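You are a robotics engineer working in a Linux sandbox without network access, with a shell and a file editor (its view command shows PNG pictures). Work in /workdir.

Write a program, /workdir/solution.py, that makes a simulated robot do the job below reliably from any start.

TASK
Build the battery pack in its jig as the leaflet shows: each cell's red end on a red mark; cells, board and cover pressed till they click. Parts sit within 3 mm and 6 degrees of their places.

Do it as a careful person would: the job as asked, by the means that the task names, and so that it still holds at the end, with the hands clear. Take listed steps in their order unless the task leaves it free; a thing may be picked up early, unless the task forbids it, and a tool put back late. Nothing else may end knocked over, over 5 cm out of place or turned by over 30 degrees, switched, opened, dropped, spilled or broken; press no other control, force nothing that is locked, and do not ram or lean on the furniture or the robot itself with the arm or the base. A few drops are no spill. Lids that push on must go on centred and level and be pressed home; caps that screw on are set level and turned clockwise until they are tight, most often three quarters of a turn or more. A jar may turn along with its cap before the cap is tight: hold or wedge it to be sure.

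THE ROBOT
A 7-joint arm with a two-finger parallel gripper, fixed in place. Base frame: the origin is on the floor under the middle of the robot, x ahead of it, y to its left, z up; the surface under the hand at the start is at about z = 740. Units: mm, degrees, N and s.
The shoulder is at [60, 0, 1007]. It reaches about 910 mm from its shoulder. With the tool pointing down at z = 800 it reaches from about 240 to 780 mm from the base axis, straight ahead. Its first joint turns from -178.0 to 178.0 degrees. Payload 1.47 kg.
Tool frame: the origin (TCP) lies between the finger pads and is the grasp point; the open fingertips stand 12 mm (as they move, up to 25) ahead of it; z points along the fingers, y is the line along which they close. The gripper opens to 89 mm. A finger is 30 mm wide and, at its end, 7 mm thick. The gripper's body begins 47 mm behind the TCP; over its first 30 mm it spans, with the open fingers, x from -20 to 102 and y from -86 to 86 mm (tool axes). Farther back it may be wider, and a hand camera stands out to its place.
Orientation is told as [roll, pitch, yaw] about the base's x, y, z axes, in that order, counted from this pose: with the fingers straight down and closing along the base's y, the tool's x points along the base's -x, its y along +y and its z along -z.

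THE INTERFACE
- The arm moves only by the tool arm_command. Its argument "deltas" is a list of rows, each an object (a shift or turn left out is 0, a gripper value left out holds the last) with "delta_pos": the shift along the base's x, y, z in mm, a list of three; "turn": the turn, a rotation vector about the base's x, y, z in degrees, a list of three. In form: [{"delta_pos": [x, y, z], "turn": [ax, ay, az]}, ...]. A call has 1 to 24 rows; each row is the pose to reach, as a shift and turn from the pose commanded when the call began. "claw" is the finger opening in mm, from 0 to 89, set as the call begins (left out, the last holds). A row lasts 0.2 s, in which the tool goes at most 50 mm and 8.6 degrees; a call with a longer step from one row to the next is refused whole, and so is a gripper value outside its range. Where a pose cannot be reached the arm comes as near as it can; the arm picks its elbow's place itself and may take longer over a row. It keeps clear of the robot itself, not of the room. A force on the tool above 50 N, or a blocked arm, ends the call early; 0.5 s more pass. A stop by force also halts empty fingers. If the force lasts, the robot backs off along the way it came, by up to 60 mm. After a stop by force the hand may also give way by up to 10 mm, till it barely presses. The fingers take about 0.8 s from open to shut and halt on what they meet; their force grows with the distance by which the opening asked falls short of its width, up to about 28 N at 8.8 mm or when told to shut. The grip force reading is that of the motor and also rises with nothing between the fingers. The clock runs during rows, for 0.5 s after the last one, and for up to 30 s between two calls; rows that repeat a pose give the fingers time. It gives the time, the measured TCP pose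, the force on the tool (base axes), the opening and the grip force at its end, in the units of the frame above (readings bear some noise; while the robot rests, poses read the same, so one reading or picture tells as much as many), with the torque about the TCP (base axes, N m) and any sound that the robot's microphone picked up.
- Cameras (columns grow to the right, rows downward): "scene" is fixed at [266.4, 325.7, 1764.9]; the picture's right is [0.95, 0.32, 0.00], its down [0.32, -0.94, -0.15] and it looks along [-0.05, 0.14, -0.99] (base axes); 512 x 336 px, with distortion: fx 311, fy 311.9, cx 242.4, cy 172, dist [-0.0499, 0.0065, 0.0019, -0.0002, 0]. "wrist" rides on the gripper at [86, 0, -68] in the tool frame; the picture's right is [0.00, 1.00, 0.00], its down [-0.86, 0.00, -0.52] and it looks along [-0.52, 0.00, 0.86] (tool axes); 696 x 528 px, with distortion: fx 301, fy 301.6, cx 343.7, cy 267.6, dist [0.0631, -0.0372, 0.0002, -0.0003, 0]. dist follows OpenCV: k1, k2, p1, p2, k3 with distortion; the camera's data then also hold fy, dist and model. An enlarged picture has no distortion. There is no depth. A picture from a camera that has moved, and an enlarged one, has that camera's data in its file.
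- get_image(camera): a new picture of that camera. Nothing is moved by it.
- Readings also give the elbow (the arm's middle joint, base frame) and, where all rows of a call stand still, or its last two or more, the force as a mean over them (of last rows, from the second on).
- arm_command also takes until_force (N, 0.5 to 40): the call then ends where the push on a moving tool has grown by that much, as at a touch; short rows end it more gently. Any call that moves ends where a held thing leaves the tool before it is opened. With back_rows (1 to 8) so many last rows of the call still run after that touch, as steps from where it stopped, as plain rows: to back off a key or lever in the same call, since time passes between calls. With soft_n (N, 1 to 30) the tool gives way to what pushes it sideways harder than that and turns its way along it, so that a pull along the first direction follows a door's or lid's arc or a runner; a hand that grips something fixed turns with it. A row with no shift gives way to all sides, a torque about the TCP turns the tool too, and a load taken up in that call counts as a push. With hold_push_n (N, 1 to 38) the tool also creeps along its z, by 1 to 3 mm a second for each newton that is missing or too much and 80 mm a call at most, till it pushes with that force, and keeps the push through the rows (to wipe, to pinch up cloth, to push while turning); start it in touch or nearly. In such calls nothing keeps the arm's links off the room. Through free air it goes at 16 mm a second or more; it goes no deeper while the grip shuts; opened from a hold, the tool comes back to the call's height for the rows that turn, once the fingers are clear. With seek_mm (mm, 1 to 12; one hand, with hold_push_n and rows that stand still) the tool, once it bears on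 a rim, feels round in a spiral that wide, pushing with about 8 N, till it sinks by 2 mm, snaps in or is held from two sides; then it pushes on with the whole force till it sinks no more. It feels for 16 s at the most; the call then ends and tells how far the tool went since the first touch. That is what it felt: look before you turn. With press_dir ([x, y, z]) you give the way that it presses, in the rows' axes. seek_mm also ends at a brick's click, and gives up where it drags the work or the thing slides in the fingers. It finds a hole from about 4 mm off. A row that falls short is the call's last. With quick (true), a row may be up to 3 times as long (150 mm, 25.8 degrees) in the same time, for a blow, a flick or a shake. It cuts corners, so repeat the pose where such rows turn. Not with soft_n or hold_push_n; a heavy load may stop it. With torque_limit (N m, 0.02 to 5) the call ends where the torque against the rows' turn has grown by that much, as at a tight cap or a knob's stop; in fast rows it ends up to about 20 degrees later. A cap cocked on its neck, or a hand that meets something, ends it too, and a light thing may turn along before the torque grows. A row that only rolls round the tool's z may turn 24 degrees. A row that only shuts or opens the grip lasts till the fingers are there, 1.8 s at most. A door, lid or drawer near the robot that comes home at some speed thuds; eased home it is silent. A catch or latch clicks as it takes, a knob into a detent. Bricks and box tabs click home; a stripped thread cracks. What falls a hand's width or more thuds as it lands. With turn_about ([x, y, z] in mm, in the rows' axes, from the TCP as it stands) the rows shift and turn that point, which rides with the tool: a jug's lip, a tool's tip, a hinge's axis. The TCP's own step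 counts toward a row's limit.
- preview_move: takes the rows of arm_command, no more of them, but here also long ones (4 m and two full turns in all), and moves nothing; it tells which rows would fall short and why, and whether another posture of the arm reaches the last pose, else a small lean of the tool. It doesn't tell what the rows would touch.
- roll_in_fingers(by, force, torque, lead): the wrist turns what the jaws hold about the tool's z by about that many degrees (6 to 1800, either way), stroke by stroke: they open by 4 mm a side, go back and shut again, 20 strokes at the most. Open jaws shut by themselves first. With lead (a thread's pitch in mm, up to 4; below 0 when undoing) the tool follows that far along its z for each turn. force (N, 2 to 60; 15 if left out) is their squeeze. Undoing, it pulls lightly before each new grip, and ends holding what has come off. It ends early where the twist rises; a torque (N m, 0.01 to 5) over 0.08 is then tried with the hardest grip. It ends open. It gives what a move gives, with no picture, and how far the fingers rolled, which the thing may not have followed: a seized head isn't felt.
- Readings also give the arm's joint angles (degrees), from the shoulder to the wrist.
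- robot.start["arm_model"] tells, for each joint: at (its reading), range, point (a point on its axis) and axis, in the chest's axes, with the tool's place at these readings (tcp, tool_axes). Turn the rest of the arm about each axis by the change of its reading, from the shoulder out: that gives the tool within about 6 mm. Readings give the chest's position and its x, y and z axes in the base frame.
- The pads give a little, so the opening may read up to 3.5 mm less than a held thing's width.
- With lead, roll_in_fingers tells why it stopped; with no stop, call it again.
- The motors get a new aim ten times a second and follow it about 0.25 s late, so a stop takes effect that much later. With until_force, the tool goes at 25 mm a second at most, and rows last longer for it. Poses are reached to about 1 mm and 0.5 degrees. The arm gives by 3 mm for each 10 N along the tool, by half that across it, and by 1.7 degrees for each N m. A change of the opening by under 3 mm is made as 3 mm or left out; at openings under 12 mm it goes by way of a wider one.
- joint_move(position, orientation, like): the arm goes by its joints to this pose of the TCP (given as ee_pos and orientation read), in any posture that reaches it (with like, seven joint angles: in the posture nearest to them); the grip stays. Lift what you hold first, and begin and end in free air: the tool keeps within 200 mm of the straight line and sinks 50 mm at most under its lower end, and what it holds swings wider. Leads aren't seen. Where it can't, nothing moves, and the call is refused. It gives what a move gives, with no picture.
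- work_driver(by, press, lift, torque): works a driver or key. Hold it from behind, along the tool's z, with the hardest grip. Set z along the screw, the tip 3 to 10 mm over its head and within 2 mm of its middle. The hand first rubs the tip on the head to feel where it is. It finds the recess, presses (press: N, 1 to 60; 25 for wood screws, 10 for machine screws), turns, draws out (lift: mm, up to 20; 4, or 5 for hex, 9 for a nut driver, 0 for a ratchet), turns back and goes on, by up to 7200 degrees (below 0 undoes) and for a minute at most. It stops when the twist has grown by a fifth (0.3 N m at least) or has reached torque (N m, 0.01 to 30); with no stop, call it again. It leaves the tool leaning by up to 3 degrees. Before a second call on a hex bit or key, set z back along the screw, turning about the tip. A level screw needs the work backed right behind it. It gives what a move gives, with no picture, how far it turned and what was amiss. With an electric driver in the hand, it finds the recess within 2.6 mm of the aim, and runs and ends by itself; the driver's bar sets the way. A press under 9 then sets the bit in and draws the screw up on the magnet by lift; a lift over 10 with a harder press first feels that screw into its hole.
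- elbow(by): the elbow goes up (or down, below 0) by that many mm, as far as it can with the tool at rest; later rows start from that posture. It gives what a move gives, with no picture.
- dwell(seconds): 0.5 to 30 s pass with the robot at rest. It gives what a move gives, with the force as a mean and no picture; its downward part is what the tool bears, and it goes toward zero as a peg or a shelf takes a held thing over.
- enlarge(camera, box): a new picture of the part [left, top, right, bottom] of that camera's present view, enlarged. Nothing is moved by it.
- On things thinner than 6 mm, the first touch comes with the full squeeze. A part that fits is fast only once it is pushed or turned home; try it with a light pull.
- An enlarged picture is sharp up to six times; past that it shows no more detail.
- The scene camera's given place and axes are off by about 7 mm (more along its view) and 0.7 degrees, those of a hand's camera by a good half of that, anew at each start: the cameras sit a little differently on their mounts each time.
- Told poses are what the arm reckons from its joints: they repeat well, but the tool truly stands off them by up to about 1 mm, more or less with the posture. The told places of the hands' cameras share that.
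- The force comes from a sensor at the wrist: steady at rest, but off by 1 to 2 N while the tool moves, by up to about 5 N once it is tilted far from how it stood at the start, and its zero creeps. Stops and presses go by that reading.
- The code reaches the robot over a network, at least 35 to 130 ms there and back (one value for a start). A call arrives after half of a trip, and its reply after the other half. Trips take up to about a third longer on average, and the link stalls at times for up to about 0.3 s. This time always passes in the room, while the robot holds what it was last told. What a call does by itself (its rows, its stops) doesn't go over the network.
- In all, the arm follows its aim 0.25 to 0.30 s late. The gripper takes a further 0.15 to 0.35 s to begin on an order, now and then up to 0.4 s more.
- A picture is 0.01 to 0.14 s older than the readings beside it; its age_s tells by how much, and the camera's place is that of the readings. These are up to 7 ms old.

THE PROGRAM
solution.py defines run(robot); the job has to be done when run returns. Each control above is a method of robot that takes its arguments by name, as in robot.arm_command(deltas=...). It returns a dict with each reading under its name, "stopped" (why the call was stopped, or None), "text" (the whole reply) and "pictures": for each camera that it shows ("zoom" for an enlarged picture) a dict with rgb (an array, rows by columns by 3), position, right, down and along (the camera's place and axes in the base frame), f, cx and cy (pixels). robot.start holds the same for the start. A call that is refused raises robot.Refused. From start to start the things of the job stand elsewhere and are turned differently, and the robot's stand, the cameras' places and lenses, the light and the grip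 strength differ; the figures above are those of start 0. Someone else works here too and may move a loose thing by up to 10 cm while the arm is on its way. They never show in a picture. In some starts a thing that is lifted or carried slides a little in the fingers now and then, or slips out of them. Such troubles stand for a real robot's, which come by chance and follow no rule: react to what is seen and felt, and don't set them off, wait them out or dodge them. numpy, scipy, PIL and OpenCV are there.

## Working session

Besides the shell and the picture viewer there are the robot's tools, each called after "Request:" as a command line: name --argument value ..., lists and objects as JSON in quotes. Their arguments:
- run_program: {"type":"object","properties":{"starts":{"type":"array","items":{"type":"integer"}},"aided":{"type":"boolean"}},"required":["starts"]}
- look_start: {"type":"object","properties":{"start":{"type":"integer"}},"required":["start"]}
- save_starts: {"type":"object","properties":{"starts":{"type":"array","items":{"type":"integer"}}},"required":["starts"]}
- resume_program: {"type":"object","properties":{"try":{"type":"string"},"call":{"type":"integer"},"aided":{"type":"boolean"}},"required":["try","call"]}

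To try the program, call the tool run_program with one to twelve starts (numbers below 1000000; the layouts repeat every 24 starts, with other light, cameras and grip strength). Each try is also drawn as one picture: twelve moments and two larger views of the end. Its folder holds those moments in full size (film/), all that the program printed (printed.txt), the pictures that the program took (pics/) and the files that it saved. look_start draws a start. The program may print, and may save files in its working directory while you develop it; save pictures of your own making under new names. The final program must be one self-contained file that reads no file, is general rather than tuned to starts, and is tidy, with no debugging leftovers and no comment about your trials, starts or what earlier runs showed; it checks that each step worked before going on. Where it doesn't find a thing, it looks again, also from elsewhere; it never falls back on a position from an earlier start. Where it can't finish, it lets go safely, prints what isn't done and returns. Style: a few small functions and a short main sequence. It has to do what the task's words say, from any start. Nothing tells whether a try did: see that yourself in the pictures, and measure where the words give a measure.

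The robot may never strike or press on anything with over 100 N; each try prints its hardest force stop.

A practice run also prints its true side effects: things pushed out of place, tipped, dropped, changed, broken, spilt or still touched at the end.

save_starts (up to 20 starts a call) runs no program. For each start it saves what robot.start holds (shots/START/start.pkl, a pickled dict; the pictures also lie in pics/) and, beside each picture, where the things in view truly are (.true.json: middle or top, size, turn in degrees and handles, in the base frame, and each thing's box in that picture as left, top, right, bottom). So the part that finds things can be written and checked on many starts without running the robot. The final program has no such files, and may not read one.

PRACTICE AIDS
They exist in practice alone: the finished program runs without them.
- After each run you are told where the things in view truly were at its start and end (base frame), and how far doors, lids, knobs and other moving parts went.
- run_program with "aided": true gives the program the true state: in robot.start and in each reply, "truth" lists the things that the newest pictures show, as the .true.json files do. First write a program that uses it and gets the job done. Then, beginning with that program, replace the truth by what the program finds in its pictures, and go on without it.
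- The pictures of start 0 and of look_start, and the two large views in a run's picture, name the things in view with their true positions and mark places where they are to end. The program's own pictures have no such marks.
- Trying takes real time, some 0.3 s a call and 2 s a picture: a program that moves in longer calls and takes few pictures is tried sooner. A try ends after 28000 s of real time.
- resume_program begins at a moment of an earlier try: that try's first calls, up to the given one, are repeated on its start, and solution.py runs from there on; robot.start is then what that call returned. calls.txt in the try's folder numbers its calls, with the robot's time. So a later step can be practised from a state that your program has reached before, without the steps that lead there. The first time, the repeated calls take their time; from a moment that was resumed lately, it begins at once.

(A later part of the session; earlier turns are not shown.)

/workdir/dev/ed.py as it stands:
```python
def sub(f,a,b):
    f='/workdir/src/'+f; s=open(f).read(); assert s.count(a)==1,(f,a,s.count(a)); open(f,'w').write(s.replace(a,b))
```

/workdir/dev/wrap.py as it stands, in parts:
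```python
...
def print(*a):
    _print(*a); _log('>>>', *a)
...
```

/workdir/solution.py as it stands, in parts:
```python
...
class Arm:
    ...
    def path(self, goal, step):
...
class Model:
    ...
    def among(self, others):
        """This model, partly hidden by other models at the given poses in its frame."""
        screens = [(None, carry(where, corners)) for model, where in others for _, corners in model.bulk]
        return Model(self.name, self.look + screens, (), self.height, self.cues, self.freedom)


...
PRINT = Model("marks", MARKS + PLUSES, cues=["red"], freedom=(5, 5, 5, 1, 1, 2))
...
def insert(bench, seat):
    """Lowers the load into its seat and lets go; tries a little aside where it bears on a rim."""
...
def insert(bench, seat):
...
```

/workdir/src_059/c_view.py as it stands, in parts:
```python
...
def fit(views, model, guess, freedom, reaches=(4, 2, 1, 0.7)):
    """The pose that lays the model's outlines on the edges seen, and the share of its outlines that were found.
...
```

```bash
cd /workdir && cat src/f_job.py
```

```text
# ---------------------------------------------------------------- the job

STEPS = ([(SHELL, shift())] + [(PLATE, shift(x, 0, 2.5)) for x in SLOTS] + [(CELL, shift(x, y, 11.3)) for x, y in BAYS]
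         + [(BOARD, shift(z=20.5)), (COVER, shift(z=11))])
PRESS_SPOTS = {CELL: (0, 0, 9.1), BOARD: (14, 0, 13), COVER: (-20, 0, 15)}
ASIDE = ((0, 0), (0, 0), (0.6, 0.4), (-0.6, -0.4), (0.6, -0.4), (-0.6, 0.4), (1.3, 0), (-1.3, 0), (0, 1), (0, -1))
PERCHES = {JIG: [pose((x, 43, 0), 90) for x in (0, 28, -28, 55, -55)],
           COVER: [pose((x, 25.5, 15), 90) for x in (0, 45, -45, 85, -85)] + [shift(109.5, 0, 15)]}
LIFTS = {SHELL: (0, 10), PLATE: (), FALLEN: (0, 7, 14, 20, 26), CELL: (0, 8, 18), BOARD: (0, 4, 8, 13, 30),
         TUMBLED: (), COVER: (0, 22)}


@dataclass
class Load:
    """A thing in the hand: where it came from, how it was gripped, and its pose in the tool's frame."""
    model: Model
    origin: np.ndarray
    grasp: Grasp
    hold: np.ndarray


def plan(bench, model, where, seat, failed, limit=BARRED, near=None):
    """The cost of the best grasp for a thing, and that grasp; None if none costs less than the limit."""
    points, best = bench.obstacles(where), (limit, None)
    layers = [(1.5, points)]
    if model is FALLEN:
        layers = [(1.5, points[carry(inverse(where), points)[:, 2] > 2.5]), (0.15, points)]
    for grasp in sorted(GRASPS[model], key=lambda grasp: grasp.cost):
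        if grasp.cost >= best[0]:
            break
        tool = where @ grasp.tool
        cost = grasp.cost + 40 * bench.doubts(model, where)
        cost += 0 if near is None else min(apart(tool, near)[1] / 15, 1.5)
        cost += sum(5 * np.exp(-sum(apart(tool, other)) / 8) for other in failed)
        cost += sum(weight * max(3 - grasp.clearance(carry(inverse(tool), layer)), 0) ** 2 for weight, layer in layers)
        if cost < best[0]:
            cost += max(bench.strain(at, grasp.opening) for at in (tool, backed(tool, 24), tucked(backed(tool, 100))))
        if cost < best[0] and grasp.direct:
            cost += min(6, bench.strain(bench.pack @ seat @ inverse(grasp.hold), grasp.width + 9))
        if cost < best[0]:
            best = cost, grasp
    return best


def choose(bench, model, poses, seat, failed):
    """The pose of the thing that is easiest to take, and the grasp for it."""
    limit, choice = BARRED, None
    for where in poses:
        cost, grasp = plan(bench, model, where, seat, failed, limit)
        if grasp:
            limit, choice = cost, (where, grasp)
    if choice is None:
        raise Trouble(f"no {model.name} is in sight and in reach")
    return choice


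def examine(bench, model, where, grasp):
    """Measures a thing from two places over its grasp; the hand ends at the lower one."""
    tool, views = where @ grasp.tool, bench.glimpses.pop(model, [])
    aside = min((tucked(backed(tool, 100) @ shift(y=55 * side)) for side in SIDES),
                key=lambda look: bench.strain(look, grasp.opening) - bench.room(look, grasp.opening) / 1000)
    bench.travel(aside, claw=grasp.opening)
    views.append(bench.view_of(model, where, 22))
    bench.arm.move(tucked(backed(tool, 45)), settle=2)
    views.append(bench.view_of(model, where, 22))
    found, share = bench.locate(views, model, where, LIFTS[model])
    if share < (0.38 if model is FALLEN else 0.45) or bench.is_built(model, found):
        bench.mistaken.append((model, where))
        raise Trouble(f"the {model.name} is not where it was seen")
    return bench.update(model, where, found)


def shut(bench, model, where, grasp):
    """Shuts the fingers on a thing, which becomes the hand's load."""
    arm = bench.arm
    arm.grip(max(grasp.width - 11, 0))
    if not -2.5 < arm.opening - grasp.width < 1.5:
        arm.grip(grasp.opening)
        raise Trouble(f"the fingers did not shut on the {model.name}")
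    bench.forget(model, where)
    x, _, z = carry(inverse(arm.tool), (where @ grasp.tool)[:3, 3])
    bench.load = Load(model, where, grasp, shift(x, 0, z) @ grasp.hold)


def take(bench, model, poses, seat, failed):
    """Chooses one of the things at these poses, measures it and grips it."""
    arm = bench.arm
    where, grasp = choose(bench, model, poses, seat, failed)
    looked = where @ grasp.tool
    try:
        where = examine(bench, model, where, grasp)
        grasp = plan(bench, model, where, seat, failed, near=looked)[1] or grasp
    finally:
        failed.append(where @ grasp.tool)
    tool = where @ grasp.tool
    failed += [tool, tool @ pose(yaw=180)]
    if max(apart(tool, looked)) > 15:
        bench.travel(backed(tool, 100), claw=grasp.opening)
    arm.move(backed(tool, 24), 15, settle=1, claw=grasp.opening)
    if arm.touch(backed(tool, -3 * (model is FALLEN)), 5) and (inverse(tool) @ arm.tool)[2, 3] < -2:
        raise Trouble(f"the fingers met something at the {model.name}")
    shut(bench, model, where, grasp)


def check_hold(bench):
    """Corrects the load's pose in the hand where a picture shows that it has slid."""
    load, tool = bench.load, bench.arm.tool
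    expected = tool @ load.hold
    view = bench.view_of(load.model, expected, 10)
    seen, share = fit([view], load.model, expected, (4, 1, 2, 0.5, 6, 0.5), (6, 4, 2, 1, 0.7))
    distance, angle = apart(seen, expected)
    if share > 0.4 and (distance > {CELL: 0, BOARD: 2.5}.get(load.model, 1.6) or angle > 3):
        load.hold = inverse(tool) @ seen


def lower(bench, goal, depth):
    """Lowers the hand from over the goal till it touches something or is so far below the goal."""
    bench.arm.move(shift(z=22) @ goal, 15)
    bench.arm.touch(shift(z=-depth) @ goal, 3, 1.5)


def let_go(bench):
    bench.arm.grip(bench.load.grasp.width + 9)
    bench.load = None
    bench.arm.move(shift(z=28) @ bench.arm.aim, 14)


def put_down(bench, where):
    model, goal = bench.load.model, where @ inverse(bench.load.hold)
    bench.travel(raised(goal, CARRY_Z))
    lower(bench, goal, 2)
    let_go(bench)
    bench.things.append((model, where))
    return where


def free_spot(bench):
    """The pose on the shell's tray that leaves the load farthest from all else and is easy to reach."""
    model = bench.load.model

    def crowding(where):
        points = carry(inverse(where), bench.obstacles(where))
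        gaps = np.abs(points[points[:, 2] > 5, :2]) - model.size[:2]
        return bench.strain(where @ inverse(bench.load.hold), 72) - gaps.max(axis=1).min(initial=25)

    spots = [level(at, BENCH_Z + 4) @ pose((x, y, 0), yaw) for at in bench.poses(SHELL_TRAY)
             for x in ((0,) if model in (SHELL, COVER) else (0, 45, -45)) for y in (44, -44) for yaw in ACROSS]
    if not spots:
        raise Trouble(f"there is no place to lay the {model.name} down")
    return min(spots, key=crowding) @ shift(z=-model.corners[:, 2].min())


def empty_hand(bench):
    """Lays down what is still in the hand."""
    load = bench.load
    if load and abs(bench.arm.opening - load.grasp.width) < 3:
        bench.straighten()
        put_down(bench, load.origin if load.model is PLATE else free_spot(bench))
    elif load:
        bench.load, bench.lost_at = None, bench.arm.tool


def fetch(bench, model, poses, seat, failed):
    """Takes one of the things; if it can only be had awkwardly, it is laid down and taken anew."""
    take(bench, model, poses, seat, failed)
    if not bench.load.grasp.direct:
        take(bench, model, [put_down(bench, free_spot(bench))], seat, [])


def low_reach(bench, support, where):
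    """How hard it is for the hand laid low to take a plate that lies there on the support."""
    tool = where @ LAID_LOW.tool
    x, y, z = carry(inverse(tool), bench.obstacles(support, 400)).T
    underside = np.interp(z, [-150, -85, -46, -44], [-48, -38, -20, -15])
    gap = np.max([z - 25, underside - x, np.abs(y) - 52 + z / 2], axis=0).min()
    return (bench.strain(tool, LAID_LOW.opening) + 1.5 * max(3 - gap, 0) ** 2 + max(240 - stretch(tool), 0) / 5
            + abs(bench.arm.twist_to(tool)[1]) / 12)


def perch(bench):
    """The pose over an edge of the jig or the cover in which a plate is best reached by the hand laid low."""
    options = [(model, at, pose(yaw=end) @ spot) for model, spots in PERCHES.items()
               for at, end, spot in product(bench.poses(model), ACROSS, spots)]
    bench.straighten()
    for model, at, spot in sorted(options, key=lambda option: low_reach(bench, option[1], option[1] @ option[2])):
        if low_reach(bench, at, at @ spot) < 100 and bench.arm.reaches(at @ spot @ LAID_LOW.tool):
            return (at if model is JIG else examine(bench, model, at, GRASPS[model][0])) @ spot
    raise Trouble("there is no place to stand a plate up")


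def stand_up(bench, fallen, failed):
    """Lays a fallen plate over an edge, takes it there with the hand laid low, and stands it on the shell's tray."""
    arm, flat = bench.arm, perch(bench)
    low = flat @ LAID_LOW.tool
    fetch(bench, FALLEN, [fallen], shift(), failed)
    where = min((flat @ pose(yaw=yaw) for yaw in ACROSS), key=lambda at: apart(at @ inverse(bench.load.hold), low)[1])
    bench.forget(FALLEN, put_down(bench, where))
    bench.rise()
    arm.move(raised(low, CARRY_Z), claw=LAID_LOW.opening)
    lower(bench, low, 0)
    shut(bench, FALLEN, flat, LAID_LOW)
    load = bench.load = Load(PLATE, None, LAID_LOW, bench.load.hold @ TOPPLED)
    load.origin = free_spot(bench)
    bench.straighten()
    return put_down(bench, load.origin)


def next_plate(bench, failed):
    """Where the next plate stands: in its socket or, if it has left that, where it was found or stood up."""
    bench.expect_plates()
    in_socket = bench.poses(PLATE)[:1]
    found = bench.find_lost(FALLEN) if any(bench.doubts(PLATE, where) for where in in_socket) else None
    if found is None:
        return in_socket

    def likeness(turns):
        """The size of its discs tells a plate's face; its top is taken to be where the least turn puts it."""
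        where = found @ pose(yaw=turns[0]) @ TOPPLED @ pose(yaw=turns[1])
        share = np.mean([fit([view], PLATE, where, (2,) * 6, (1, 0.7))[1] for view in bench.glimpses[FALLEN]])
        return share + (where[:3, 1] @ bench.jig[:3, 1] + 2 * where[2, 2]) / 50

    end, face = (pose(yaw=yaw) for yaw in max(product(ACROSS, ACROSS), key=likeness))
    return [(stand_up(bench, found @ end, failed) if abs(found[2, 0]) < 0.9 else found @ end @ TOPPLED) @ face]


def tipping_pose(bench, tipped):
    """The hand's pose, given in the board's frame, at the freest place on the mat where it can be taken."""
    points = bench.obstacles(bench.frame, 900)
    points, options = points[points[:, 2] > BENCH_Z + 5], []
    for x, y, yaw in product(range(-550, -100, 25), range(100, 420, 25), range(0, 360, 45)):
        where = bench.frame @ pose((x, y, 14), yaw)
        tool = where @ tipped
        if stretch(tool) > 330 and not any(covers(JIG, bench.jig, tool @ shift(at, 0, -50), 55) for at in (0, 90)):
            gaps = np.abs(carry(inverse(where @ pose(WAIST)), points)[:, :2]) - (79, 10)
            twist = abs(bench.arm.twist_to(tool)[1])
            options.append((bench.strain(tool, 40) + twist / 40 - min(gaps.max(axis=1).min(), 25), tool))
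    for _, tool in sorted(options, key=lambda option: option[0])[:20]:
        if bench.arm.reaches(tool):
            return tool
    raise Trouble("there is no place to turn the board over")


def tip_over(bench, tumbled, failed):
    """Brings the board a step nearer to lying face up.

    From its back it tips off the cover's edge; from its side it is leant over in the open, if the grasp allows that.
    """
    on_back = tumbled[2, 1] < -0.7
    cover = examine(bench, COVER, *choose(bench, COVER, bench.poses(COVER), shift(), [])) if on_back else None
    take(bench, TUMBLED, [tumbled], shift(), failed)
    bench.rise()
    to_tool = inverse(bench.load.hold)
    if on_back:
        spot = free_spot(bench)
        brink = min((cover @ pose(yaw=yaw) @ shift(0, 31, 21.5) for yaw in ACROSS), key=lambda at: apart(at, spot)[0])
        goal = brink @ inverse(pose(WAIST)) @ to_tool
    else:
        goal = tipping_pose(bench, pose(lean=(58 * bench.load.grasp.direct, 0, 0)) @ to_tool)
    bench.travel(raised(goal, CARRY_Z))
    lower(bench, goal, 14)
    bench.arm.grip(50)
    bench.load, bench.lost_at = None, goal


def next_board(bench, failed):
    """Where the board lies face up; if it is not seen so, it is searched for and tipped over."""
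    seen = bench.poses(BOARD)
    for _ in range(5 * all(bench.doubts(BOARD, where) for where in seen)):
        found = bench.find_lost(TUMBLED)
        if found is None:
            break
        bench.things = [(kind, where) for kind, where in bench.things if kind is not BOARD]
        if found[2, 1] > 0.7:
            return [found @ ON_EDGE]
        tip_over(bench, found, failed)
    return seen


def insert(bench, seat):
    """Lowers the load into its seat and lets go; tries a little aside where it bears on a rim."""
    load, place = bench.load, bench.pack @ seat
    rest = max(11 - seat[2, 3] - load.grasp.low, 0) if bench.built else 0
    for x, y in ASIDE:
        bench.travel(raised(place @ inverse(load.hold), CARRY_Z))
        check_hold(bench)
        lower(bench, place @ shift(x, y) @ inverse(load.hold), -rest - 0.5 if rest > 0.5 else 1.5)
        if (bench.arm.tool @ load.hold - place)[2, 3] < rest + (2.6 if load.model is BOARD else 3):
            return let_go(bench)
    raise Trouble(f"the {load.model.name} does not go into its seat")


def press(bench, model, place, snaps):
    """Presses a seated part with the shut fingers, harder and harder, till it clicks."""
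    arm = bench.arm
    goal = min((place @ pose(PRESS_SPOTS[model], yaw) @ shift(z=fingertip(0)) @ DOWNWARD for yaw in ACROSS),
               key=lambda tool: apart(tool, arm.aim)[1])
    arm.move(shift(z=12) @ goal, 15, settle=3, claw=0)
    arm.touch(shift(z=-6) @ goal, 3, 1.5)
    if abs((arm.tool - goal)[2, 3]) > 4:
        raise Trouble(f"the {model.name} does not lie in its seat")
    for force in (8, 12, 16, 20, 26, 32, 38):
        if arm.snaps == snaps:
            arm.command([{"delta_pos": [0, 0, 0]}] * 6, hold_push_n=force)
    arm.aim = arm.tool
    arm.follow([shift(z=height) @ arm.aim for height in (8, 20, 32)])
    arm.aim = arm.tool
    if arm.snaps == snaps:
        raise Trouble(f"the {model.name} did not click")


def sits(bench, model, seat):
    """Looks closely, from either end if need be, whether the part lies in its seat."""
    place = bench.pack @ seat
    shown = model.among([(kind, inverse(seat) @ at) for kind, at in bench.built[1:]])
    looks = [level(place, place[2, 3] + 85) @ pose(yaw=yaw) @ DOWNWARD for yaw in ACROSS]
    for look in bench.easiest(looks, 89):
        bench.travel(look, claw=89)
        seen, share = fit([bench.view_of(model, place, 12)], shown, place, (2, 2, 0.5, 0.5, 2, 2), (3, 2, 1, 0.7))
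        distance, angle = apart(seen, place)
        if share > (0.8 if model is PLATE else 0.37) and distance < 2.8 and angle < 5:
            return True
    return False


def candidates(bench, model, failed):
    """The poses of the parts of this kind that can be taken next; one that has fallen on the jig goes first."""
    finder = {PLATE: next_plate, BOARD: next_board}.get(model)
    poses = finder(bench, failed) if finder else bench.poses(model)
    return [where for where in poses if covers(JIG, bench.jig, where) and not bench.doubts(model, where)] or poses


def build(bench, model, seat, tries=12):
    """Does one step of the leaflet; after any trouble it looks at the whole bench anew and goes on from there."""
    failed, snaps = [], bench.arm.snaps
    for attempt in range(tries):
        try:
            if attempt:
                empty_hand(bench)
                bench.straighten()
                bench.survey()
            bench.inspect()
            if not (failed and sits(bench, model, seat)):
                fetch(bench, model, candidates(bench, model, failed), seat, failed)
                insert(bench, seat)
            if model in PRESS_SPOTS and bench.arm.snaps == snaps:
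                press(bench, model, bench.pack @ seat, snaps)
            if not sits(bench, model, seat):
                raise Trouble(f"the {model.name} is not seen in its seat")
            bench.built.append((model, seat))
            return
        except (Trouble, bench.arm.robot.Refused) as trouble:
            print("Trouble:", trouble)
    raise Trouble(f"the {model.name} could not be put in")


def prepare(bench, tries=4):
    """Finds the mat and the things on it, and calibrates the hand's camera."""
    for _ in range(tries):
        try:
            bench.take_bearings()
            bench.survey()
            bench.calibrate()
            bench.survey()
            return
        except (Trouble, bench.arm.robot.Refused) as trouble:
            print("Trouble:", trouble)
    raise Trouble("the work place could not be made out")


def withdraw(bench):
    """Lays down what is still held, if need be right under the hand, and lifts the hand clear."""
    arm = bench.arm
    with suppress(Trouble, arm.robot.Refused):
        empty_hand(bench)
    with suppress(Trouble, arm.robot.Refused):
        if bench.load:
            arm.touch(raised(arm.aim, BENCH_Z), 3)
            let_go(bench)
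        bench.rise()


def run(robot):
    bench = Bench(Arm(robot))
    try:
        prepare(bench)
        for model, seat in STEPS:
            build(bench, model, seat)
        print("The battery pack is built.")
    except Trouble:
        withdraw(bench)
        print("Not done:", ", ".join(model.name for model, _ in STEPS[len(bench.built):]))
```

```bash
cd /workdir && cat src/*.py > /tmp/clean.py && awk 'length > 120 {print FILENAME": "FNR": "length": "$0}' src/*.py; python -m pyflakes /tmp/clean.py 2>&1 | head; python -m pycodestyle --max-line-length=120 /tmp/clean.py 2>&1 | head; python - <<'E'
import ast,re,collections
s=open('/tmp/clean.py').read()
t=ast.parse(s)
names=set()
for n in ast.walk(t):
    if isinstance(n,(ast.FunctionDef,ast.ClassDef)): names.add(n.name)
for n in t.body:
    if isinstance(n,ast.Assign):
        for x in ast.walk(n.targets[0]):
            if isinstance(x,ast.Name): names.add(x.id)
    if isinstance(n,(ast.Import,ast.ImportFrom)):
        for a in n.names: names.add(a.asname or a.name)
for n in sorted(names):
    c=len(re.findall(r'\b'+n+r'\b',s))
    if c<2: print('unused',n)
for m in re.finditer(r'\n{4,}',s): print('blank run at line',s[:m.start()].count('\n')+1)
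for n in ast.walk(t):
    if isinstance(n,ast.FunctionDef) and n.end_lineno-n.lineno>20: print(n.name,n.end_lineno-n.lineno+1)
E
cat dev/ed.py; cat mk.sh; tail -c 200 src/b_models.py | cat -A | tail -4; head -3 src/c_view.py | cat -A; tail -5 src/c_view.py | cat -A | cut -c1-60; head -4 src/d_grasps.py | cat -A | cut -c1-60
```

```text
src/e_bench.py: 278: 123:             pack, share = fit([view], PRINT.among(self.built[1:]), self.pack, (1, 1, 0.05, 0.02, 0.02, 0.2), (1.5, 1, 0.7))
python3.13: No module named pyflakes
python3.13: No module named pycodestyle
unused run
blank run at line 538
search 22
edges 24
fit 24
build 22
def sub(f,a,b):
    f='/workdir/src/'+f; s=open(f).read(); assert s.count(a)==1,(f,a,s.count(a)); open(f,'w').write(s.replace(a,b))
#!/bin/sh
cd /workdir && cat src/*.py dev/wrap.py > solution.py && python -c "import solution"
    return [box(None, span(0, x + margin), (side * inner, side * (inner + thick + 2 * margin)), (tip - far, tip - near))$
            for side in SIDES for x, thick, near, far in pieces]$
$
$
# ---------------------------------------------------------------- seeing$
$
class View:$
$
    result = least_squares(misses, np.zeros(10), loss="soft_
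    return nudge(result.x), guess @ pose(result.x[6:9], resu
$
$
$
$
# ----------------------------------------------------------
$
```

```bash
cd /workdir && python - <<'E'
import sys; sys.path.insert(0,'dev')
from ed import sub
sub('e_bench.py','''            pack, share = fit([view], PRINT.among(self.built[1:]), self.pack, (1, 1, 0.05, 0.02, 0.02, 0.2), (1.5, 1, 0.7))
''','''            marks = PRINT.among(self.built[1:])
            pack, share = fit([view], marks, self.pack, (1, 1, 0.05, 0.02, 0.02, 0.2), (1.5, 1, 0.7))
''')
s=open('src/c_view.py').read().rstrip('\n')+'\n'; open('src/c_view.py','w').write(s)
E
cat src/*.py > solution.py && python -c "import solution" && awk 'length > 120' solution.py; grep -n "open(\|truth\|imwrite\|pickle\|print(" solution.py; python - <<'E'
import re
s=open('/workdir/solution.py').read()
print([s[:m.start()].count('\n')+1 for m in re.finditer(r'\n{4,}',s)], len(s.splitlines()))
E
rm -rf src_063; cp -r src src_063; md5sum solution.py
```

```text
1260:            print("Trouble:", trouble)
1274:            print("Trouble:", trouble)
1296:        print("The battery pack is built.")
1299:        print("Not done:", ", ".join(model.name for model, _ in STEPS[len(bench.built):]))
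[] 1299
744a64c0ce520d893e78173685683c41  solution.py
```

Request:
run_program --starts '[60,61,62,63,64,65,66,67,68,69,70,71]'

```text
start 60: the program ran to its end; ended at 550 s after 477 calls; force stops 0; side effects: none; picture: runs/063_start60/film.png
truly, at the start (base frame, mm): battery jig middle [60.0, 595.0, 749.0], turned 0.0 degrees; battery shell middle [-27.0, 473.0, 756.0], turned 4.0 degrees; contact plate middle [243.0, 653.0, 753.0], turned 5.0 degrees; contact plate middle [285.0, 657.0, 753.0], turned 5.0 degrees; contact plate middle [326.0, 660.0, 753.0], turned 5.0 degrees; contact plate middle [368.0, 663.0, 753.0], turned 5.0 degrees; protection board middle [403.0, 522.0, 746.0], turned 63.0 degrees; battery cover middle [-21.0, 385.0, 751.0], turned 4.0 degrees; lithium cell middle [424.0, 389.0, 749.0], turned 111.0 degrees; lithium cell middle [136.0, 399.0, 749.0], turned 90.0 degrees; lithium cell middle [205.0, 430.0, 753.0], turned 180.0 degrees; lithium cell middle [305.0, 430.0, 753.0], turned 0.0 degrees; lithium cell middle [454.0, 699.0, 749.0], turned 12.0 degrees; lithium cell middle [305.0, 482.0, 753.0], turned 180.0 degrees; cell tray middle [255.0, 430.0, 747.0], turned 0.0 degrees; plate tray middle [308.0, 627.0, 746.0], turned 5.0 degrees
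truly, at the end (base frame, mm): battery jig middle [60.0, 595.0, 749.0], turned 0.0 degrees; battery shell middle [60.0, 595.0, 764.0], turned 0.0 degrees; contact plate middle [95.0, 595.0, 763.0], turned 0.0 degrees; protection board middle [60.0, 595.0, 779.0], turned 0.0 degrees; battery cover middle [60.0, 595.0, 771.0], turned 0.0 degrees; lithium cell middle [60.0, 612.0, 764.0], turned 0.0 degrees; shell tray middle [-24.0, 429.0, 743.0], turned 4.0 degrees; battery leaflet middle [167.0, 821.0, 873.0], turned -1.0 degrees; plate tray middle [308.0, 626.0, 746.0], turned 5.0 degrees; cell tray middle [255.0, 430.0, 747.0], turned 0.0 degrees; print key middle [-210.0, 717.0, 831.0], slid to -0.0 (shut 0.0, open 2.0); label printer middle [-238.0, 755.0, 802.0], turned 0.0 degrees; computer power button middle [-315.0, 828.0, 796.0], slid to -0.0 (shut 0.0, open 2.0)
truly, parts that move: print key slides from 0 (shut) to 2 (open) mm: -0 at the start, -0 to -0 on the way, -0 at the end; computer power button slides from 0 (shut) to 2 (open) mm: -0 at the start, -0 to -0 on the way, -0 at the end
Trouble: a move was stopped: stopped in row 10: the held thing left the tool; the commanded pose is now the measured one
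The battery pack is built.

start 61: the program ran to its end; ended at 535 s after 423 calls; force stops 0; side effects: none; picture: runs/063_start61/film.png
truly, at the start (base frame, mm): battery jig middle [495.0, -10.0, 749.0], turned -90.0 degrees; battery shell middle [378.0, 73.0, 756.0], turned -85.0 degrees; contact plate middle [554.0, -192.0, 753.0], turned -90.0 degrees; contact plate middle [554.0, -234.0, 753.0], turned -90.0 degrees; contact plate middle [554.0, -276.0, 753.0], turned -90.0 degrees; contact plate middle [554.0, -318.0, 753.0], turned -90.0 degrees; protection board middle [357.0, -365.0, 746.0], turned -175.0 degrees; battery cover middle [290.0, 66.0, 751.0], turned -85.0 degrees; lithium cell middle [472.0, -393.0, 749.0], turned 112.0 degrees; lithium cell middle [311.0, -270.0, 753.0], turned 112.0 degrees; lithium cell middle [334.0, -147.0, 753.0], turned 91.0 degrees; lithium cell middle [249.0, -347.0, 749.0], turned 107.0 degrees; lithium cell middle [528.0, -392.0, 749.0], turned -111.0 degrees; lithium cell middle [389.0, -245.0, 753.0], turned 91.0 degrees; cell tray middle [336.0, -197.0, 747.0], turned -89.0 degrees; plate tray middle [522.0, -255.0, 746.0], turned -90.0 degrees
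truly, at the end (base frame, mm): battery jig middle [495.0, -10.0, 749.0], turned -90.0 degrees; battery shell middle [495.0, -10.0, 764.0], turned -90.0 degrees; contact plate middle [495.0, -45.0, 763.0], turned -91.0 degrees; protection board middle [495.0, -10.0, 779.0], turned -90.0 degrees; battery cover middle [495.0, -10.0, 771.0], turned -90.0 degrees; lithium cell middle [479.0, -10.0, 764.0], turned -90.0 degrees; shell tray middle [334.0, 69.0, 743.0], turned -85.0 degrees; cell tray middle [335.0, -197.0, 747.0], turned -89.0 degrees; plate tray middle [522.0, -255.0, 746.0], turned -90.0 degrees; battery leaflet middle [738.0, -146.0, 873.0], turned -99.0 degrees; print key middle [617.0, 260.0, 831.0], slid to -0.0 (shut 0.0, open 2.0); label printer middle [655.0, 288.0, 802.0], turned -90.0 degrees; computer power button middle [729.0, 365.0, 796.0], slid to -0.0 (shut 0.0, open 2.0)
truly, parts that move: print key slides from 0 (shut) to 2 (open) mm: -0 at the start, -0 to -0 on the way, -0 at the end; computer power button slides from 0 (shut) to 2 (open) mm: -0 at the start, -0 to -0 on the way, -0 at the end
The battery pack is built.

start 62: the program ran to its end; ended at 572 s after 471 calls; force stops 0; side effects: none; picture: runs/063_start62/film.png
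truly, at the start (base frame, mm): battery jig middle [545.0, 40.0, 749.0], turned -90.0 degrees; battery shell middle [424.0, 115.0, 756.0], turned -90.0 degrees; contact plate middle [599.0, -167.0, 753.0], turned -91.0 degrees; contact plate middle [598.0, -209.0, 753.0], turned -91.0 degrees; contact plate middle [598.0, -251.0, 753.0], turned -91.0 degrees; contact plate middle [597.0, -293.0, 753.0], turned -91.0 degrees; protection board middle [530.0, -306.0, 754.0], turned 99.0 degrees; battery cover middle [336.0, 115.0, 751.0], turned -90.0 degrees; lithium cell middle [328.0, -105.0, 753.0], turned -90.0 degrees; lithium cell middle [328.0, -205.0, 753.0], turned 90.0 degrees; lithium cell middle [401.0, -30.0, 749.0], turned 15.0 degrees; lithium cell middle [342.0, -315.0, 749.0], turned -118.0 degrees; lithium cell middle [429.0, -301.0, 749.0], turned 19.0 degrees; lithium cell middle [432.0, -205.0, 753.0], turned 90.0 degrees; cell tray middle [380.0, -155.0, 747.0], turned -90.0 degrees
truly, at the end (base frame, mm): battery jig middle [545.0, 40.0, 749.0], turned -90.0 degrees; battery shell middle [545.0, 40.0, 764.0], turned -90.0 degrees; contact plate middle [546.0, 5.0, 763.0], turned -90.0 degrees; protection board middle [545.0, 40.0, 779.0], turned -90.0 degrees; battery cover middle [545.0, 40.0, 771.0], turned -90.0 degrees; lithium cell middle [529.0, 40.0, 764.0], turned -90.0 degrees; shell tray middle [380.0, 115.0, 743.0], turned -90.0 degrees; cell tray middle [380.0, -155.0, 747.0], turned -90.0 degrees; plate tray middle [566.0, -230.0, 746.0], turned -91.0 degrees; battery leaflet middle [802.0, -110.0, 873.0], turned -77.0 degrees; print key middle [667.0, 310.0, 831.0], slid to -0.0 (shut 0.0, open 2.0); label printer middle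 [705.0, 338.0, 802.0], turned -90.0 degrees
truly, parts that move: print key slides from 0 (shut) to 2 (open) mm: -0 at the start, -0 to -0 on the way, -0 at the end
Trouble: the fingers did not shut on the cell
The battery pack is built.

start 63: the program ran to its end; ended at 586 s after 501 calls; force stops 0; side effects: none; picture: runs/063_start63/film.png
truly, at the start (base frame, mm): battery jig middle [110.0, 595.0, 749.0], turned 0.0 degrees; battery shell middle [49.0, 482.0, 756.0], turned -3.0 degrees; contact plate middle [285.0, 644.0, 753.0], turned 7.0 degrees; contact plate middle [327.0, 649.0, 753.0], turned 7.0 degrees; contact plate middle [369.0, 655.0, 753.0], turned 7.0 degrees; contact plate middle [410.0, 660.0, 753.0], turned 7.0 degrees; protection board middle [402.0, 566.0, 753.0], turned -169.0 degrees; battery cover middle [44.0, 394.0, 751.0], turned -3.0 degrees; lithium cell middle [475.0, 411.0, 749.0], turned -40.0 degrees; lithium cell middle [380.0, 313.0, 749.0], turned 169.0 degrees; lithium cell middle [68.0, 313.0, 749.0], turned 3.0 degrees; lithium cell middle [466.0, 495.0, 749.0], turned -176.0 degrees; lithium cell middle [346.0, 425.0, 753.0], turned 72.0 degrees; lithium cell middle [491.0, 642.0, 749.0], turned 115.0 degrees; shell tray middle [47.0, 438.0, 743.0], turned -3.0 degrees; cell tray middle [305.0, 430.0, 747.0], turned 0.0 degrees
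truly, at the end (base frame, mm): battery jig middle [110.0, 595.0, 749.0], turned 0.0 degrees; battery shell middle [110.0, 595.0, 764.0], turned 0.0 degrees; contact plate middle [145.0, 596.0, 763.0], turned 0.0 degrees; protection board middle [110.0, 595.0, 779.0], turned 0.0 degrees; battery cover middle [110.0, 595.0, 771.0], turned 0.0 degrees; lithium cell middle [110.0, 579.0, 764.0], turned 0.0 degrees; shell tray middle [47.0, 438.0, 743.0], turned -3.0 degrees; plate tray middle [352.0, 620.0, 746.0], turned 7.0 degrees; cell tray middle [305.0, 430.0, 747.0], turned 0.0 degrees; battery leaflet middle [230.0, 855.0, 873.0], turned -3.0 degrees; label printer middle [-188.0, 755.0, 802.0], turned 0.0 degrees
truly, parts that move: print key slides from 0 (shut) to 2 (open) mm: -0 at the start, -0 to -0 on the way, -0 at the end
Trouble: the cell is not where it was seen
Trouble: a move was stopped: stopped in row 1: the held thing left the tool; the commanded pose is now the measured one
The battery pack is built.

start 64: the program ran to its end; ended at 564 s after 445 calls; force stops 0; side effects: none; picture: runs/063_start64/film.png
truly, at the start (base frame, mm): battery jig middle [113.0, 601.0, 749.0], turned -165.0 degrees; battery shell middle [30.0, 442.0, 756.0], turned 1.0 degrees; contact plate middle [292.0, 604.0, 753.0], turned 0.0 degrees; contact plate middle [334.0, 604.0, 753.0], turned 0.0 degrees; contact plate middle [376.0, 604.0, 753.0], turned 0.0 degrees; contact plate middle [418.0, 604.0, 753.0], turned 0.0 degrees; protection board middle [415.0, 509.0, 756.0], turned -22.0 degrees; battery cover middle [32.0, 354.0, 751.0], turned 1.0 degrees; lithium cell middle [355.0, 364.0, 753.0], turned 74.0 degrees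; lithium cell middle [168.0, 408.0, 749.0], turned 87.0 degrees; lithium cell middle [465.0, 339.0, 749.0], turned -22.0 degrees; lithium cell middle [486.0, 425.0, 749.0], turned 66.0 degrees; lithium cell middle [255.0, 432.0, 753.0], turned 0.0 degrees; lithium cell middle [355.0, 432.0, 753.0], turned 180.0 degrees; shell tray middle [31.0, 398.0, 743.0], turned 1.0 degrees; print key middle [-160.0, 667.0, 831.0], slid to -0.0 (shut 0.0, open 2.0)
truly, at the end (base frame, mm): battery jig middle [113.0, 601.0, 749.0], turned -165.0 degrees; battery shell middle [113.0, 602.0, 764.0], turned 15.0 degrees; contact plate middle [146.0, 611.0, 763.0], turned 15.0 degrees; protection board middle [113.0, 602.0, 779.0], turned 15.0 degrees; battery cover middle [113.0, 602.0, 771.0], turned 15.0 degrees; lithium cell middle [109.0, 617.0, 764.0], turned 15.0 degrees; battery leaflet middle [236.0, 794.0, 873.0], turned 1.0 degrees; shell tray middle [31.0, 398.0, 743.0], turned 1.0 degrees; plate tray middle [355.0, 572.0, 746.0], turned 0.0 degrees; cell tray middle [305.0, 380.0, 747.0], turned 0.0 degrees; label printer middle [-188.0, 705.0, 802.0], turned 0.0 degrees
truly, parts that move: print key slides from 0 (shut) to 2 (open) mm: -0 at the start, -0 to -0 on the way, -0 at the end
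The battery pack is built.

start 65: the program ran to its end; ended at 853 s after 707 calls; force stops 0; side effects: none; picture: runs/063_start65/film.png
truly, at the start (base frame, mm): battery jig middle [60.0, 595.0, 749.0], turned 0.0 degrees; battery shell middle [16.0, 460.0, 756.0], turned -3.0 degrees; contact plate middle [241.0, 642.0, 753.0], turned 0.0 degrees; contact plate middle [283.0, 642.0, 753.0], turned 0.0 degrees; contact plate middle [325.0, 641.0, 753.0], turned 0.0 degrees; contact plate middle [367.0, 641.0, 753.0], turned 0.0 degrees; protection board middle [451.0, 649.0, 746.0], turned 85.0 degrees; battery cover middle [12.0, 372.0, 751.0], turned -3.0 degrees; lithium cell middle [232.0, 361.0, 753.0], turned 0.0 degrees; lithium cell middle [332.0, 361.0, 753.0], turned -180.0 degrees; lithium cell middle [408.0, 391.0, 749.0], turned -92.0 degrees; lithium cell middle [442.0, 518.0, 749.0], turned 66.0 degrees; lithium cell middle [229.0, 446.0, 753.0], turned -58.0 degrees; lithium cell middle [159.0, 686.0, 749.0], turned -125.0 degrees; shell tray middle [14.0, 416.0, 743.0], turned -3.0 degrees; print key middle [-210.0, 717.0, 831.0], slid to -0.0 (shut 0.0, open 2.0)
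truly, at the end (base frame, mm): battery jig middle [60.0, 595.0, 749.0], turned 0.0 degrees; battery shell middle [60.0, 595.0, 764.0], turned 0.0 degrees; contact plate middle [95.0, 595.0, 763.0], turned 0.0 degrees; protection board middle [60.0, 595.0, 779.0], turned 0.0 degrees; battery cover middle [60.0, 595.0, 771.0], turned 0.0 degrees; lithium cell middle [60.0, 612.0, 764.0], turned 0.0 degrees; shell tray middle [14.0, 416.0, 743.0], turned -3.0 degrees; battery leaflet middle [161.0, 847.0, 873.0], turned -5.0 degrees; plate tray middle [303.0, 610.0, 746.0], turned 0.0 degrees; cell tray middle [282.0, 413.0, 747.0], turned 0.0 degrees; label printer middle [-238.0, 755.0, 802.0], turned 0.0 degrees
truly, parts that move: print key slides from 0 (shut) to 2 (open) mm: -0 at the start, -0 to -0 on the way, -0 at the end
Trouble: a move was stopped: stopped in row 1: the held thing left the tool; the commanded pose is now the measured one
Trouble: a pose is out of reach
Trouble: a move was stopped: stopped in row 3: the held thing left the tool; the commanded pose is now the measured one
Trouble: a move was stopped: stopped in row 3: the held thing left the tool; the commanded pose is now the measured one
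Trouble: the board is not where it was seen
The battery pack is built.

start 66: the program ran to its end; ended at 516 s after 450 calls; force stops 0; side effects: none; picture: runs/063_start66/film.png
truly, at the start (base frame, mm): battery jig middle [495.0, 40.0, 749.0], turned -90.0 degrees; battery shell middle [374.0, 121.0, 756.0], turned -89.0 degrees; contact plate middle [566.0, -155.0, 753.0], turned -94.0 degrees; contact plate middle [563.0, -197.0, 753.0], turned -94.0 degrees; contact plate middle [560.0, -239.0, 753.0], turned -94.0 degrees; contact plate middle [557.0, -281.0, 753.0], turned -94.0 degrees; protection board middle [493.0, -347.0, 746.0], turned -1.0 degrees; battery cover middle [286.0, 119.0, 751.0], turned -89.0 degrees; lithium cell middle [646.0, -359.0, 749.0], turned -15.0 degrees; lithium cell middle [371.0, -308.0, 749.0], turned 73.0 degrees; lithium cell middle [275.0, -328.0, 749.0], turned 160.0 degrees; lithium cell middle [396.0, -96.0, 753.0], turned -90.0 degrees; lithium cell middle [334.0, -193.0, 753.0], turned -17.0 degrees; shell tray middle [330.0, 120.0, 743.0], turned -89.0 degrees; print key middle [617.0, 310.0, 831.0], slid to -0.0 (shut 0.0, open 2.0); battery leaflet middle [767.0, 12.0, 873.0], turned -77.0 degrees
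truly, at the end (base frame, mm): battery jig middle [495.0, 40.0, 749.0], turned -90.0 degrees; battery shell middle [495.0, 40.0, 764.0], turned -90.0 degrees; contact plate middle [496.0, 5.0, 763.0], turned -89.0 degrees; protection board middle [495.0, 40.0, 779.0], turned -90.0 degrees; battery cover middle [495.0, 40.0, 771.0], turned -90.0 degrees; lithium cell middle [512.0, 40.0, 764.0], turned -90.0 degrees; shell tray middle [330.0, 120.0, 743.0], turned -89.0 degrees; cell tray middle [344.0, -146.0, 747.0], turned -90.0 degrees; battery leaflet middle [767.0, 12.0, 873.0], turned -77.0 degrees; plate tray middle [529.0, -215.0, 746.0], turned -94.0 degrees; label printer middle [655.0, 338.0, 802.0], turned -90.0 degrees
truly, parts that move: print key slides from 0 (shut) to 2 (open) mm: -0 at the start, -0 to -0 on the way, -0 at the end
The battery pack is built.

start 67: the program ran to its end; ended at 663 s after 568 calls; force stops 0; side effects: none; picture: runs/063_start67/film.png
truly, at the start (base frame, mm): battery jig middle [502.0, -38.0, 749.0], turned -93.0 degrees; battery shell middle [374.0, -35.0, 756.0], turned -90.0 degrees; contact plate middle [554.0, -292.0, 753.0], turned -90.0 degrees; contact plate middle [554.0, -334.0, 753.0], turned -90.0 degrees; contact plate middle [554.0, -376.0, 753.0], turned -90.0 degrees; contact plate middle [554.0, -418.0, 753.0], turned -90.0 degrees; protection board middle [451.0, -391.0, 753.0], turned -55.0 degrees; battery cover middle [286.0, -35.0, 751.0], turned -90.0 degrees; lithium cell middle [278.0, -255.0, 753.0], turned -90.0 degrees; lithium cell middle [316.0, -473.0, 749.0], turned 152.0 degrees; lithium cell middle [330.0, -255.0, 753.0], turned 90.0 degrees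; lithium cell middle [218.0, -201.0, 749.0], turned -90.0 degrees; lithium cell middle [324.0, -187.0, 749.0], turned 179.0 degrees; lithium cell middle [485.0, -232.0, 749.0], turned 179.0 degrees; cell tray middle [330.0, -305.0, 747.0], turned -90.0 degrees; shell tray middle [330.0, -35.0, 743.0], turned -90.0 degrees
truly, at the end (base frame, mm): battery jig middle [502.0, -38.0, 749.0], turned -93.0 degrees; battery shell middle [502.0, -38.0, 764.0], turned -93.0 degrees; contact plate middle [500.0, -73.0, 763.0], turned -93.0 degrees; protection board middle [502.0, -38.0, 779.0], turned -93.0 degrees; battery cover middle [502.0, -38.0, 771.0], turned -93.0 degrees; lithium cell middle [486.0, -37.0, 764.0], turned -93.0 degrees; shell tray middle [330.0, -35.0, 743.0], turned -90.0 degrees; print key middle [617.0, 160.0, 831.0], slid to -0.0 (shut 0.0, open 2.0); label printer middle [655.0, 188.0, 802.0], turned -90.0 degrees; battery leaflet middle [770.0, -169.0, 873.0], turned -85.0 degrees; plate tray middle [522.0, -355.0, 746.0], turned -90.0 degrees; cell tray middle [330.0, -305.0, 747.0], turned -90.0 degrees; computer power button middle [728.0, 265.0, 796.0], slid to -0.0 (shut 0.0, open 2.0); laptop service cover middle [437.0, 350.0, 761.0], turned -94.0 degrees; label printer cord middle [873.0, 194.0, 768.0]
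truly, parts that move: print key slides from 0 (shut) to 2 (open) mm: -0 at the start, -0 to -0 on the way, -0 at the end; computer power button slides from 0 (shut) to 2 (open) mm: -0 at the start, -0 to -0 on the way, -0 at the end
Trouble: a move was stopped: stopped in row 5: the held thing left the tool; the commanded pose is now the measured one
Trouble: the board does not go into its seat
The battery pack is built.

start 68: the program ran to its end; ended at 591 s after 487 calls; force stops 0; side effects: none; picture: runs/063_start68/film.png
truly, at the start (base frame, mm): battery jig middle [60.0, 545.0, 749.0], turned 0.0 degrees; battery shell middle [-16.0, 404.0, 756.0], turned -2.0 degrees; contact plate middle [267.0, 668.0, 753.0], turned -11.0 degrees; contact plate middle [308.0, 660.0, 753.0], turned -11.0 degrees; contact plate middle [349.0, 652.0, 753.0], turned -11.0 degrees; contact plate middle [391.0, 643.0, 753.0], turned -11.0 degrees; protection board middle [421.0, 408.0, 746.0], turned -36.0 degrees; battery cover middle [-19.0, 316.0, 751.0], turned -2.0 degrees; lithium cell middle [213.0, 380.0, 753.0], turned 179.0 degrees; lithium cell middle [384.0, 310.0, 749.0], turned -102.0 degrees; lithium cell middle [131.0, 677.0, 749.0], turned 137.0 degrees; lithium cell middle [459.0, 619.0, 749.0], turned -101.0 degrees; lithium cell middle [196.0, 267.0, 749.0], turned -176.0 degrees; lithium cell middle [11.0, 650.0, 749.0], turned -58.0 degrees; cell tray middle [255.0, 380.0, 747.0], turned 0.0 degrees
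truly, at the end (base frame, mm): battery jig middle [60.0, 545.0, 749.0], turned 0.0 degrees; battery shell middle [60.0, 545.0, 764.0], turned 0.0 degrees; contact plate middle [94.0, 545.0, 763.0], turned 0.0 degrees; protection board middle [60.0, 545.0, 779.0], turned 0.0 degrees; battery cover middle [60.0, 545.0, 771.0], turned 0.0 degrees; lithium cell middle [60.0, 562.0, 764.0], turned 0.0 degrees; shell tray middle [-18.0, 360.0, 743.0], turned -2.0 degrees; cell tray middle [255.0, 380.0, 747.0], turned 0.0 degrees; battery leaflet middle [110.0, 841.0, 873.0], turned 2.0 degrees; plate tray middle [322.0, 623.0, 746.0], turned -11.0 degrees; print key middle [-210.0, 667.0, 831.0], slid to -0.0 (shut 0.0, open 2.0); label printer middle [-238.0, 705.0, 802.0], turned 0.0 degrees; computer power button middle [-315.0, 778.0, 796.0], slid to -0.0 (shut 0.0, open 2.0)
truly, parts that move: print key slides from 0 (shut) to 2 (open) mm: -0 at the start, -0 to -0 on the way, -0 at the end; computer power button slides from 0 (shut) to 2 (open) mm: -0 at the start, -0 to -0 on the way, -0 at the end
The battery pack is built.

start 69: the program ran to its end; ended at 571 s after 458 calls; force stops 0; side effects: none; picture: runs/063_start69/film.png
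truly, at the start (base frame, mm): battery jig middle [37.0, 612.0, 749.0], turned -7.0 degrees; battery shell middle [-15.0, 474.0, 756.0], turned 0.0 degrees; contact plate middle [236.0, 669.0, 753.0], turned 3.0 degrees; contact plate middle [278.0, 671.0, 753.0], turned 3.0 degrees; contact plate middle [320.0, 673.0, 753.0], turned 3.0 degrees; contact plate middle [362.0, 675.0, 753.0], turned 3.0 degrees; protection board middle [417.0, 614.0, 751.0], turned 7.0 degrees; battery cover middle [-15.0, 386.0, 751.0], turned 0.0 degrees; lithium cell middle [-69.0, 330.0, 749.0], turned -5.0 degrees; lithium cell middle [423.0, 492.0, 749.0], turned -172.0 degrees; lithium cell middle [404.0, 432.0, 749.0], turned -33.0 degrees; lithium cell middle [416.0, 682.0, 749.0], turned 96.0 degrees; lithium cell middle [394.0, 336.0, 749.0], turned -60.0 degrees; lithium cell middle [254.0, 447.0, 753.0], turned 48.0 degrees; cell tray middle [255.0, 430.0, 747.0], turned 0.0 degrees; shell tray middle [-15.0, 430.0, 743.0], turned 0.0 degrees
truly, at the end (base frame, mm): battery jig middle [37.0, 612.0, 749.0], turned -7.0 degrees; battery shell middle [37.0, 612.0, 764.0], turned -7.0 degrees; contact plate middle [72.0, 608.0, 763.0], turned -7.0 degrees; protection board middle [37.0, 612.0, 779.0], turned -7.0 degrees; battery cover middle [37.0, 612.0, 771.0], turned -7.0 degrees; lithium cell middle [39.0, 629.0, 764.0], turned -7.0 degrees; shell tray middle [-15.0, 430.0, 743.0], turned 0.0 degrees; print key middle [-210.0, 717.0, 831.0], slid to -0.0 (shut 0.0, open 2.0); battery leaflet middle [108.0, 895.0, 873.0], turned 4.0 degrees; plate tray middle [301.0, 640.0, 746.0], turned 3.0 degrees; cell tray middle [255.0, 430.0, 747.0], turned 0.0 degrees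; label printer middle [-238.0, 755.0, 802.0], turned 0.0 degrees
truly, parts that move: print key slides from 0 (shut) to 2 (open) mm: -0 at the start, -0 to -0 on the way, -0 at the end
Trouble: a pose is out of reach
The battery pack is built.

start 70: the program ran to its end; ended at 585 s after 491 calls; force stops 0; side effects: none; picture: runs/063_start70/film.png
truly, at the start (base frame, mm): battery jig middle [508.0, -62.0, 749.0], turned 92.0 degrees; battery shell middle [377.0, 27.0, 756.0], turned -88.0 degrees; contact plate middle [565.0, -239.0, 753.0], turned -88.0 degrees; contact plate middle [566.0, -281.0, 753.0], turned -88.0 degrees; contact plate middle [568.0, -323.0, 753.0], turned -88.0 degrees; contact plate middle [569.0, -365.0, 753.0], turned -88.0 degrees; protection board middle [493.0, -305.0, 758.0], turned -88.0 degrees; battery cover middle [289.0, 25.0, 751.0], turned -88.0 degrees; lithium cell middle [280.0, -206.0, 753.0], turned -87.0 degrees; lithium cell middle [356.0, -417.0, 749.0], turned 20.0 degrees; lithium cell middle [593.0, -148.0, 749.0], turned -92.0 degrees; lithium cell middle [306.0, -301.0, 753.0], turned -14.0 degrees; lithium cell middle [384.0, -200.0, 753.0], turned -87.0 degrees; lithium cell middle [384.0, -388.0, 749.0], turned -180.0 degrees; cell tray middle [335.0, -253.0, 747.0], turned -87.0 degrees; plate tray middle [535.0, -303.0, 746.0], turned -88.0 degrees
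truly, at the end (base frame, mm): battery jig middle [508.0, -62.0, 749.0], turned 92.0 degrees; battery shell middle [508.0, -62.0, 764.0], turned -88.0 degrees; contact plate middle [510.0, -97.0, 763.0], turned -88.0 degrees; protection board middle [508.0, -62.0, 779.0], turned -88.0 degrees; battery cover middle [508.0, -62.0, 771.0], turned -88.0 degrees; lithium cell middle [492.0, -63.0, 764.0], turned -88.0 degrees; shell tray middle [333.0, 26.0, 743.0], turned -89.0 degrees; plate tray middle [535.0, -302.0, 746.0], turned -88.0 degrees; battery leaflet middle [772.0, -137.0, 873.0], turned -97.0 degrees; cell tray middle [336.0, -253.0, 747.0], turned -87.0 degrees; print key middle [617.0, 210.0, 831.0], slid to -0.0 (shut 0.0, open 2.0); label printer middle [655.0, 238.0, 802.0], turned -90.0 degrees; computer power button middle [729.0, 315.0, 796.0], slid to -0.0 (shut 0.0, open 2.0)
truly, parts that move: print key slides from 0 (shut) to 2 (open) mm: -0 at the start, -0 to -0 on the way, -0 at the end; computer power button slides from 0 (shut) to 2 (open) mm: -0 at the start, -0 to -0 on the way, -0 at the end
Trouble: a move was stopped: stopped in row 6: the held thing left the tool; the commanded pose is now the measured one
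The battery pack is built.

start 71: the program ran to its end; ended at 512 s after 432 calls; force stops 0; side effects: none; picture: runs/063_start71/film.png
truly, at the start (base frame, mm): battery jig middle [346.0, 477.0, 749.0], turned -44.0 degrees; battery shell middle [254.0, 417.0, 756.0], turned -45.0 degrees; contact plate middle [563.0, 362.0, 753.0], turned -45.0 degrees; contact plate middle [592.0, 333.0, 753.0], turned -45.0 degrees; contact plate middle [622.0, 303.0, 753.0], turned -45.0 degrees; contact plate middle [652.0, 273.0, 753.0], turned -45.0 degrees; protection board middle [493.0, 386.0, 746.0], turned -142.0 degrees; battery cover middle [191.0, 354.0, 751.0], turned -45.0 degrees; lithium cell middle [344.0, 185.0, 753.0], turned -45.0 degrees; lithium cell middle [278.0, 236.0, 749.0], turned -152.0 degrees; lithium cell middle [381.0, 222.0, 753.0], turned 135.0 degrees; lithium cell middle [451.0, 151.0, 753.0], turned -45.0 degrees; lithium cell middle [751.0, 320.0, 749.0], turned 4.0 degrees; lithium cell middle [621.0, 126.0, 749.0], turned 53.0 degrees; cell tray middle [416.0, 186.0, 747.0], turned -45.0 degrees; plate tray middle [585.0, 295.0, 746.0], turned -45.0 degrees
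truly, at the end (base frame, mm): battery jig middle [346.0, 477.0, 749.0], turned -44.0 degrees; battery shell middle [346.0, 478.0, 764.0], turned -44.0 degrees; contact plate middle [371.0, 454.0, 763.0], turned -45.0 degrees; protection board middle [346.0, 478.0, 779.0], turned -44.0 degrees; battery cover middle [346.0, 478.0, 771.0], turned -44.0 degrees; lithium cell middle [335.0, 466.0, 764.0], turned -44.0 degrees; shell tray middle [223.0, 385.0, 743.0], turned -45.0 degrees; print key middle [288.0, 726.0, 831.0], slid to -0.0 (shut 0.0, open 2.0); label printer middle [295.0, 773.0, 802.0], turned -45.0 degrees; cell tray middle [416.0, 186.0, 747.0], turned -45.0 degrees; plate tray middle [585.0, 295.0, 746.0], turned -45.0 degrees; battery leaflet middle [653.0, 604.0, 873.0], turned -53.0 degrees
truly, parts that move: print key slides from 0 (shut) to 2 (open) mm: -0 at the start, -0 to -0 on the way, -0 at the end
The battery pack is built.
```

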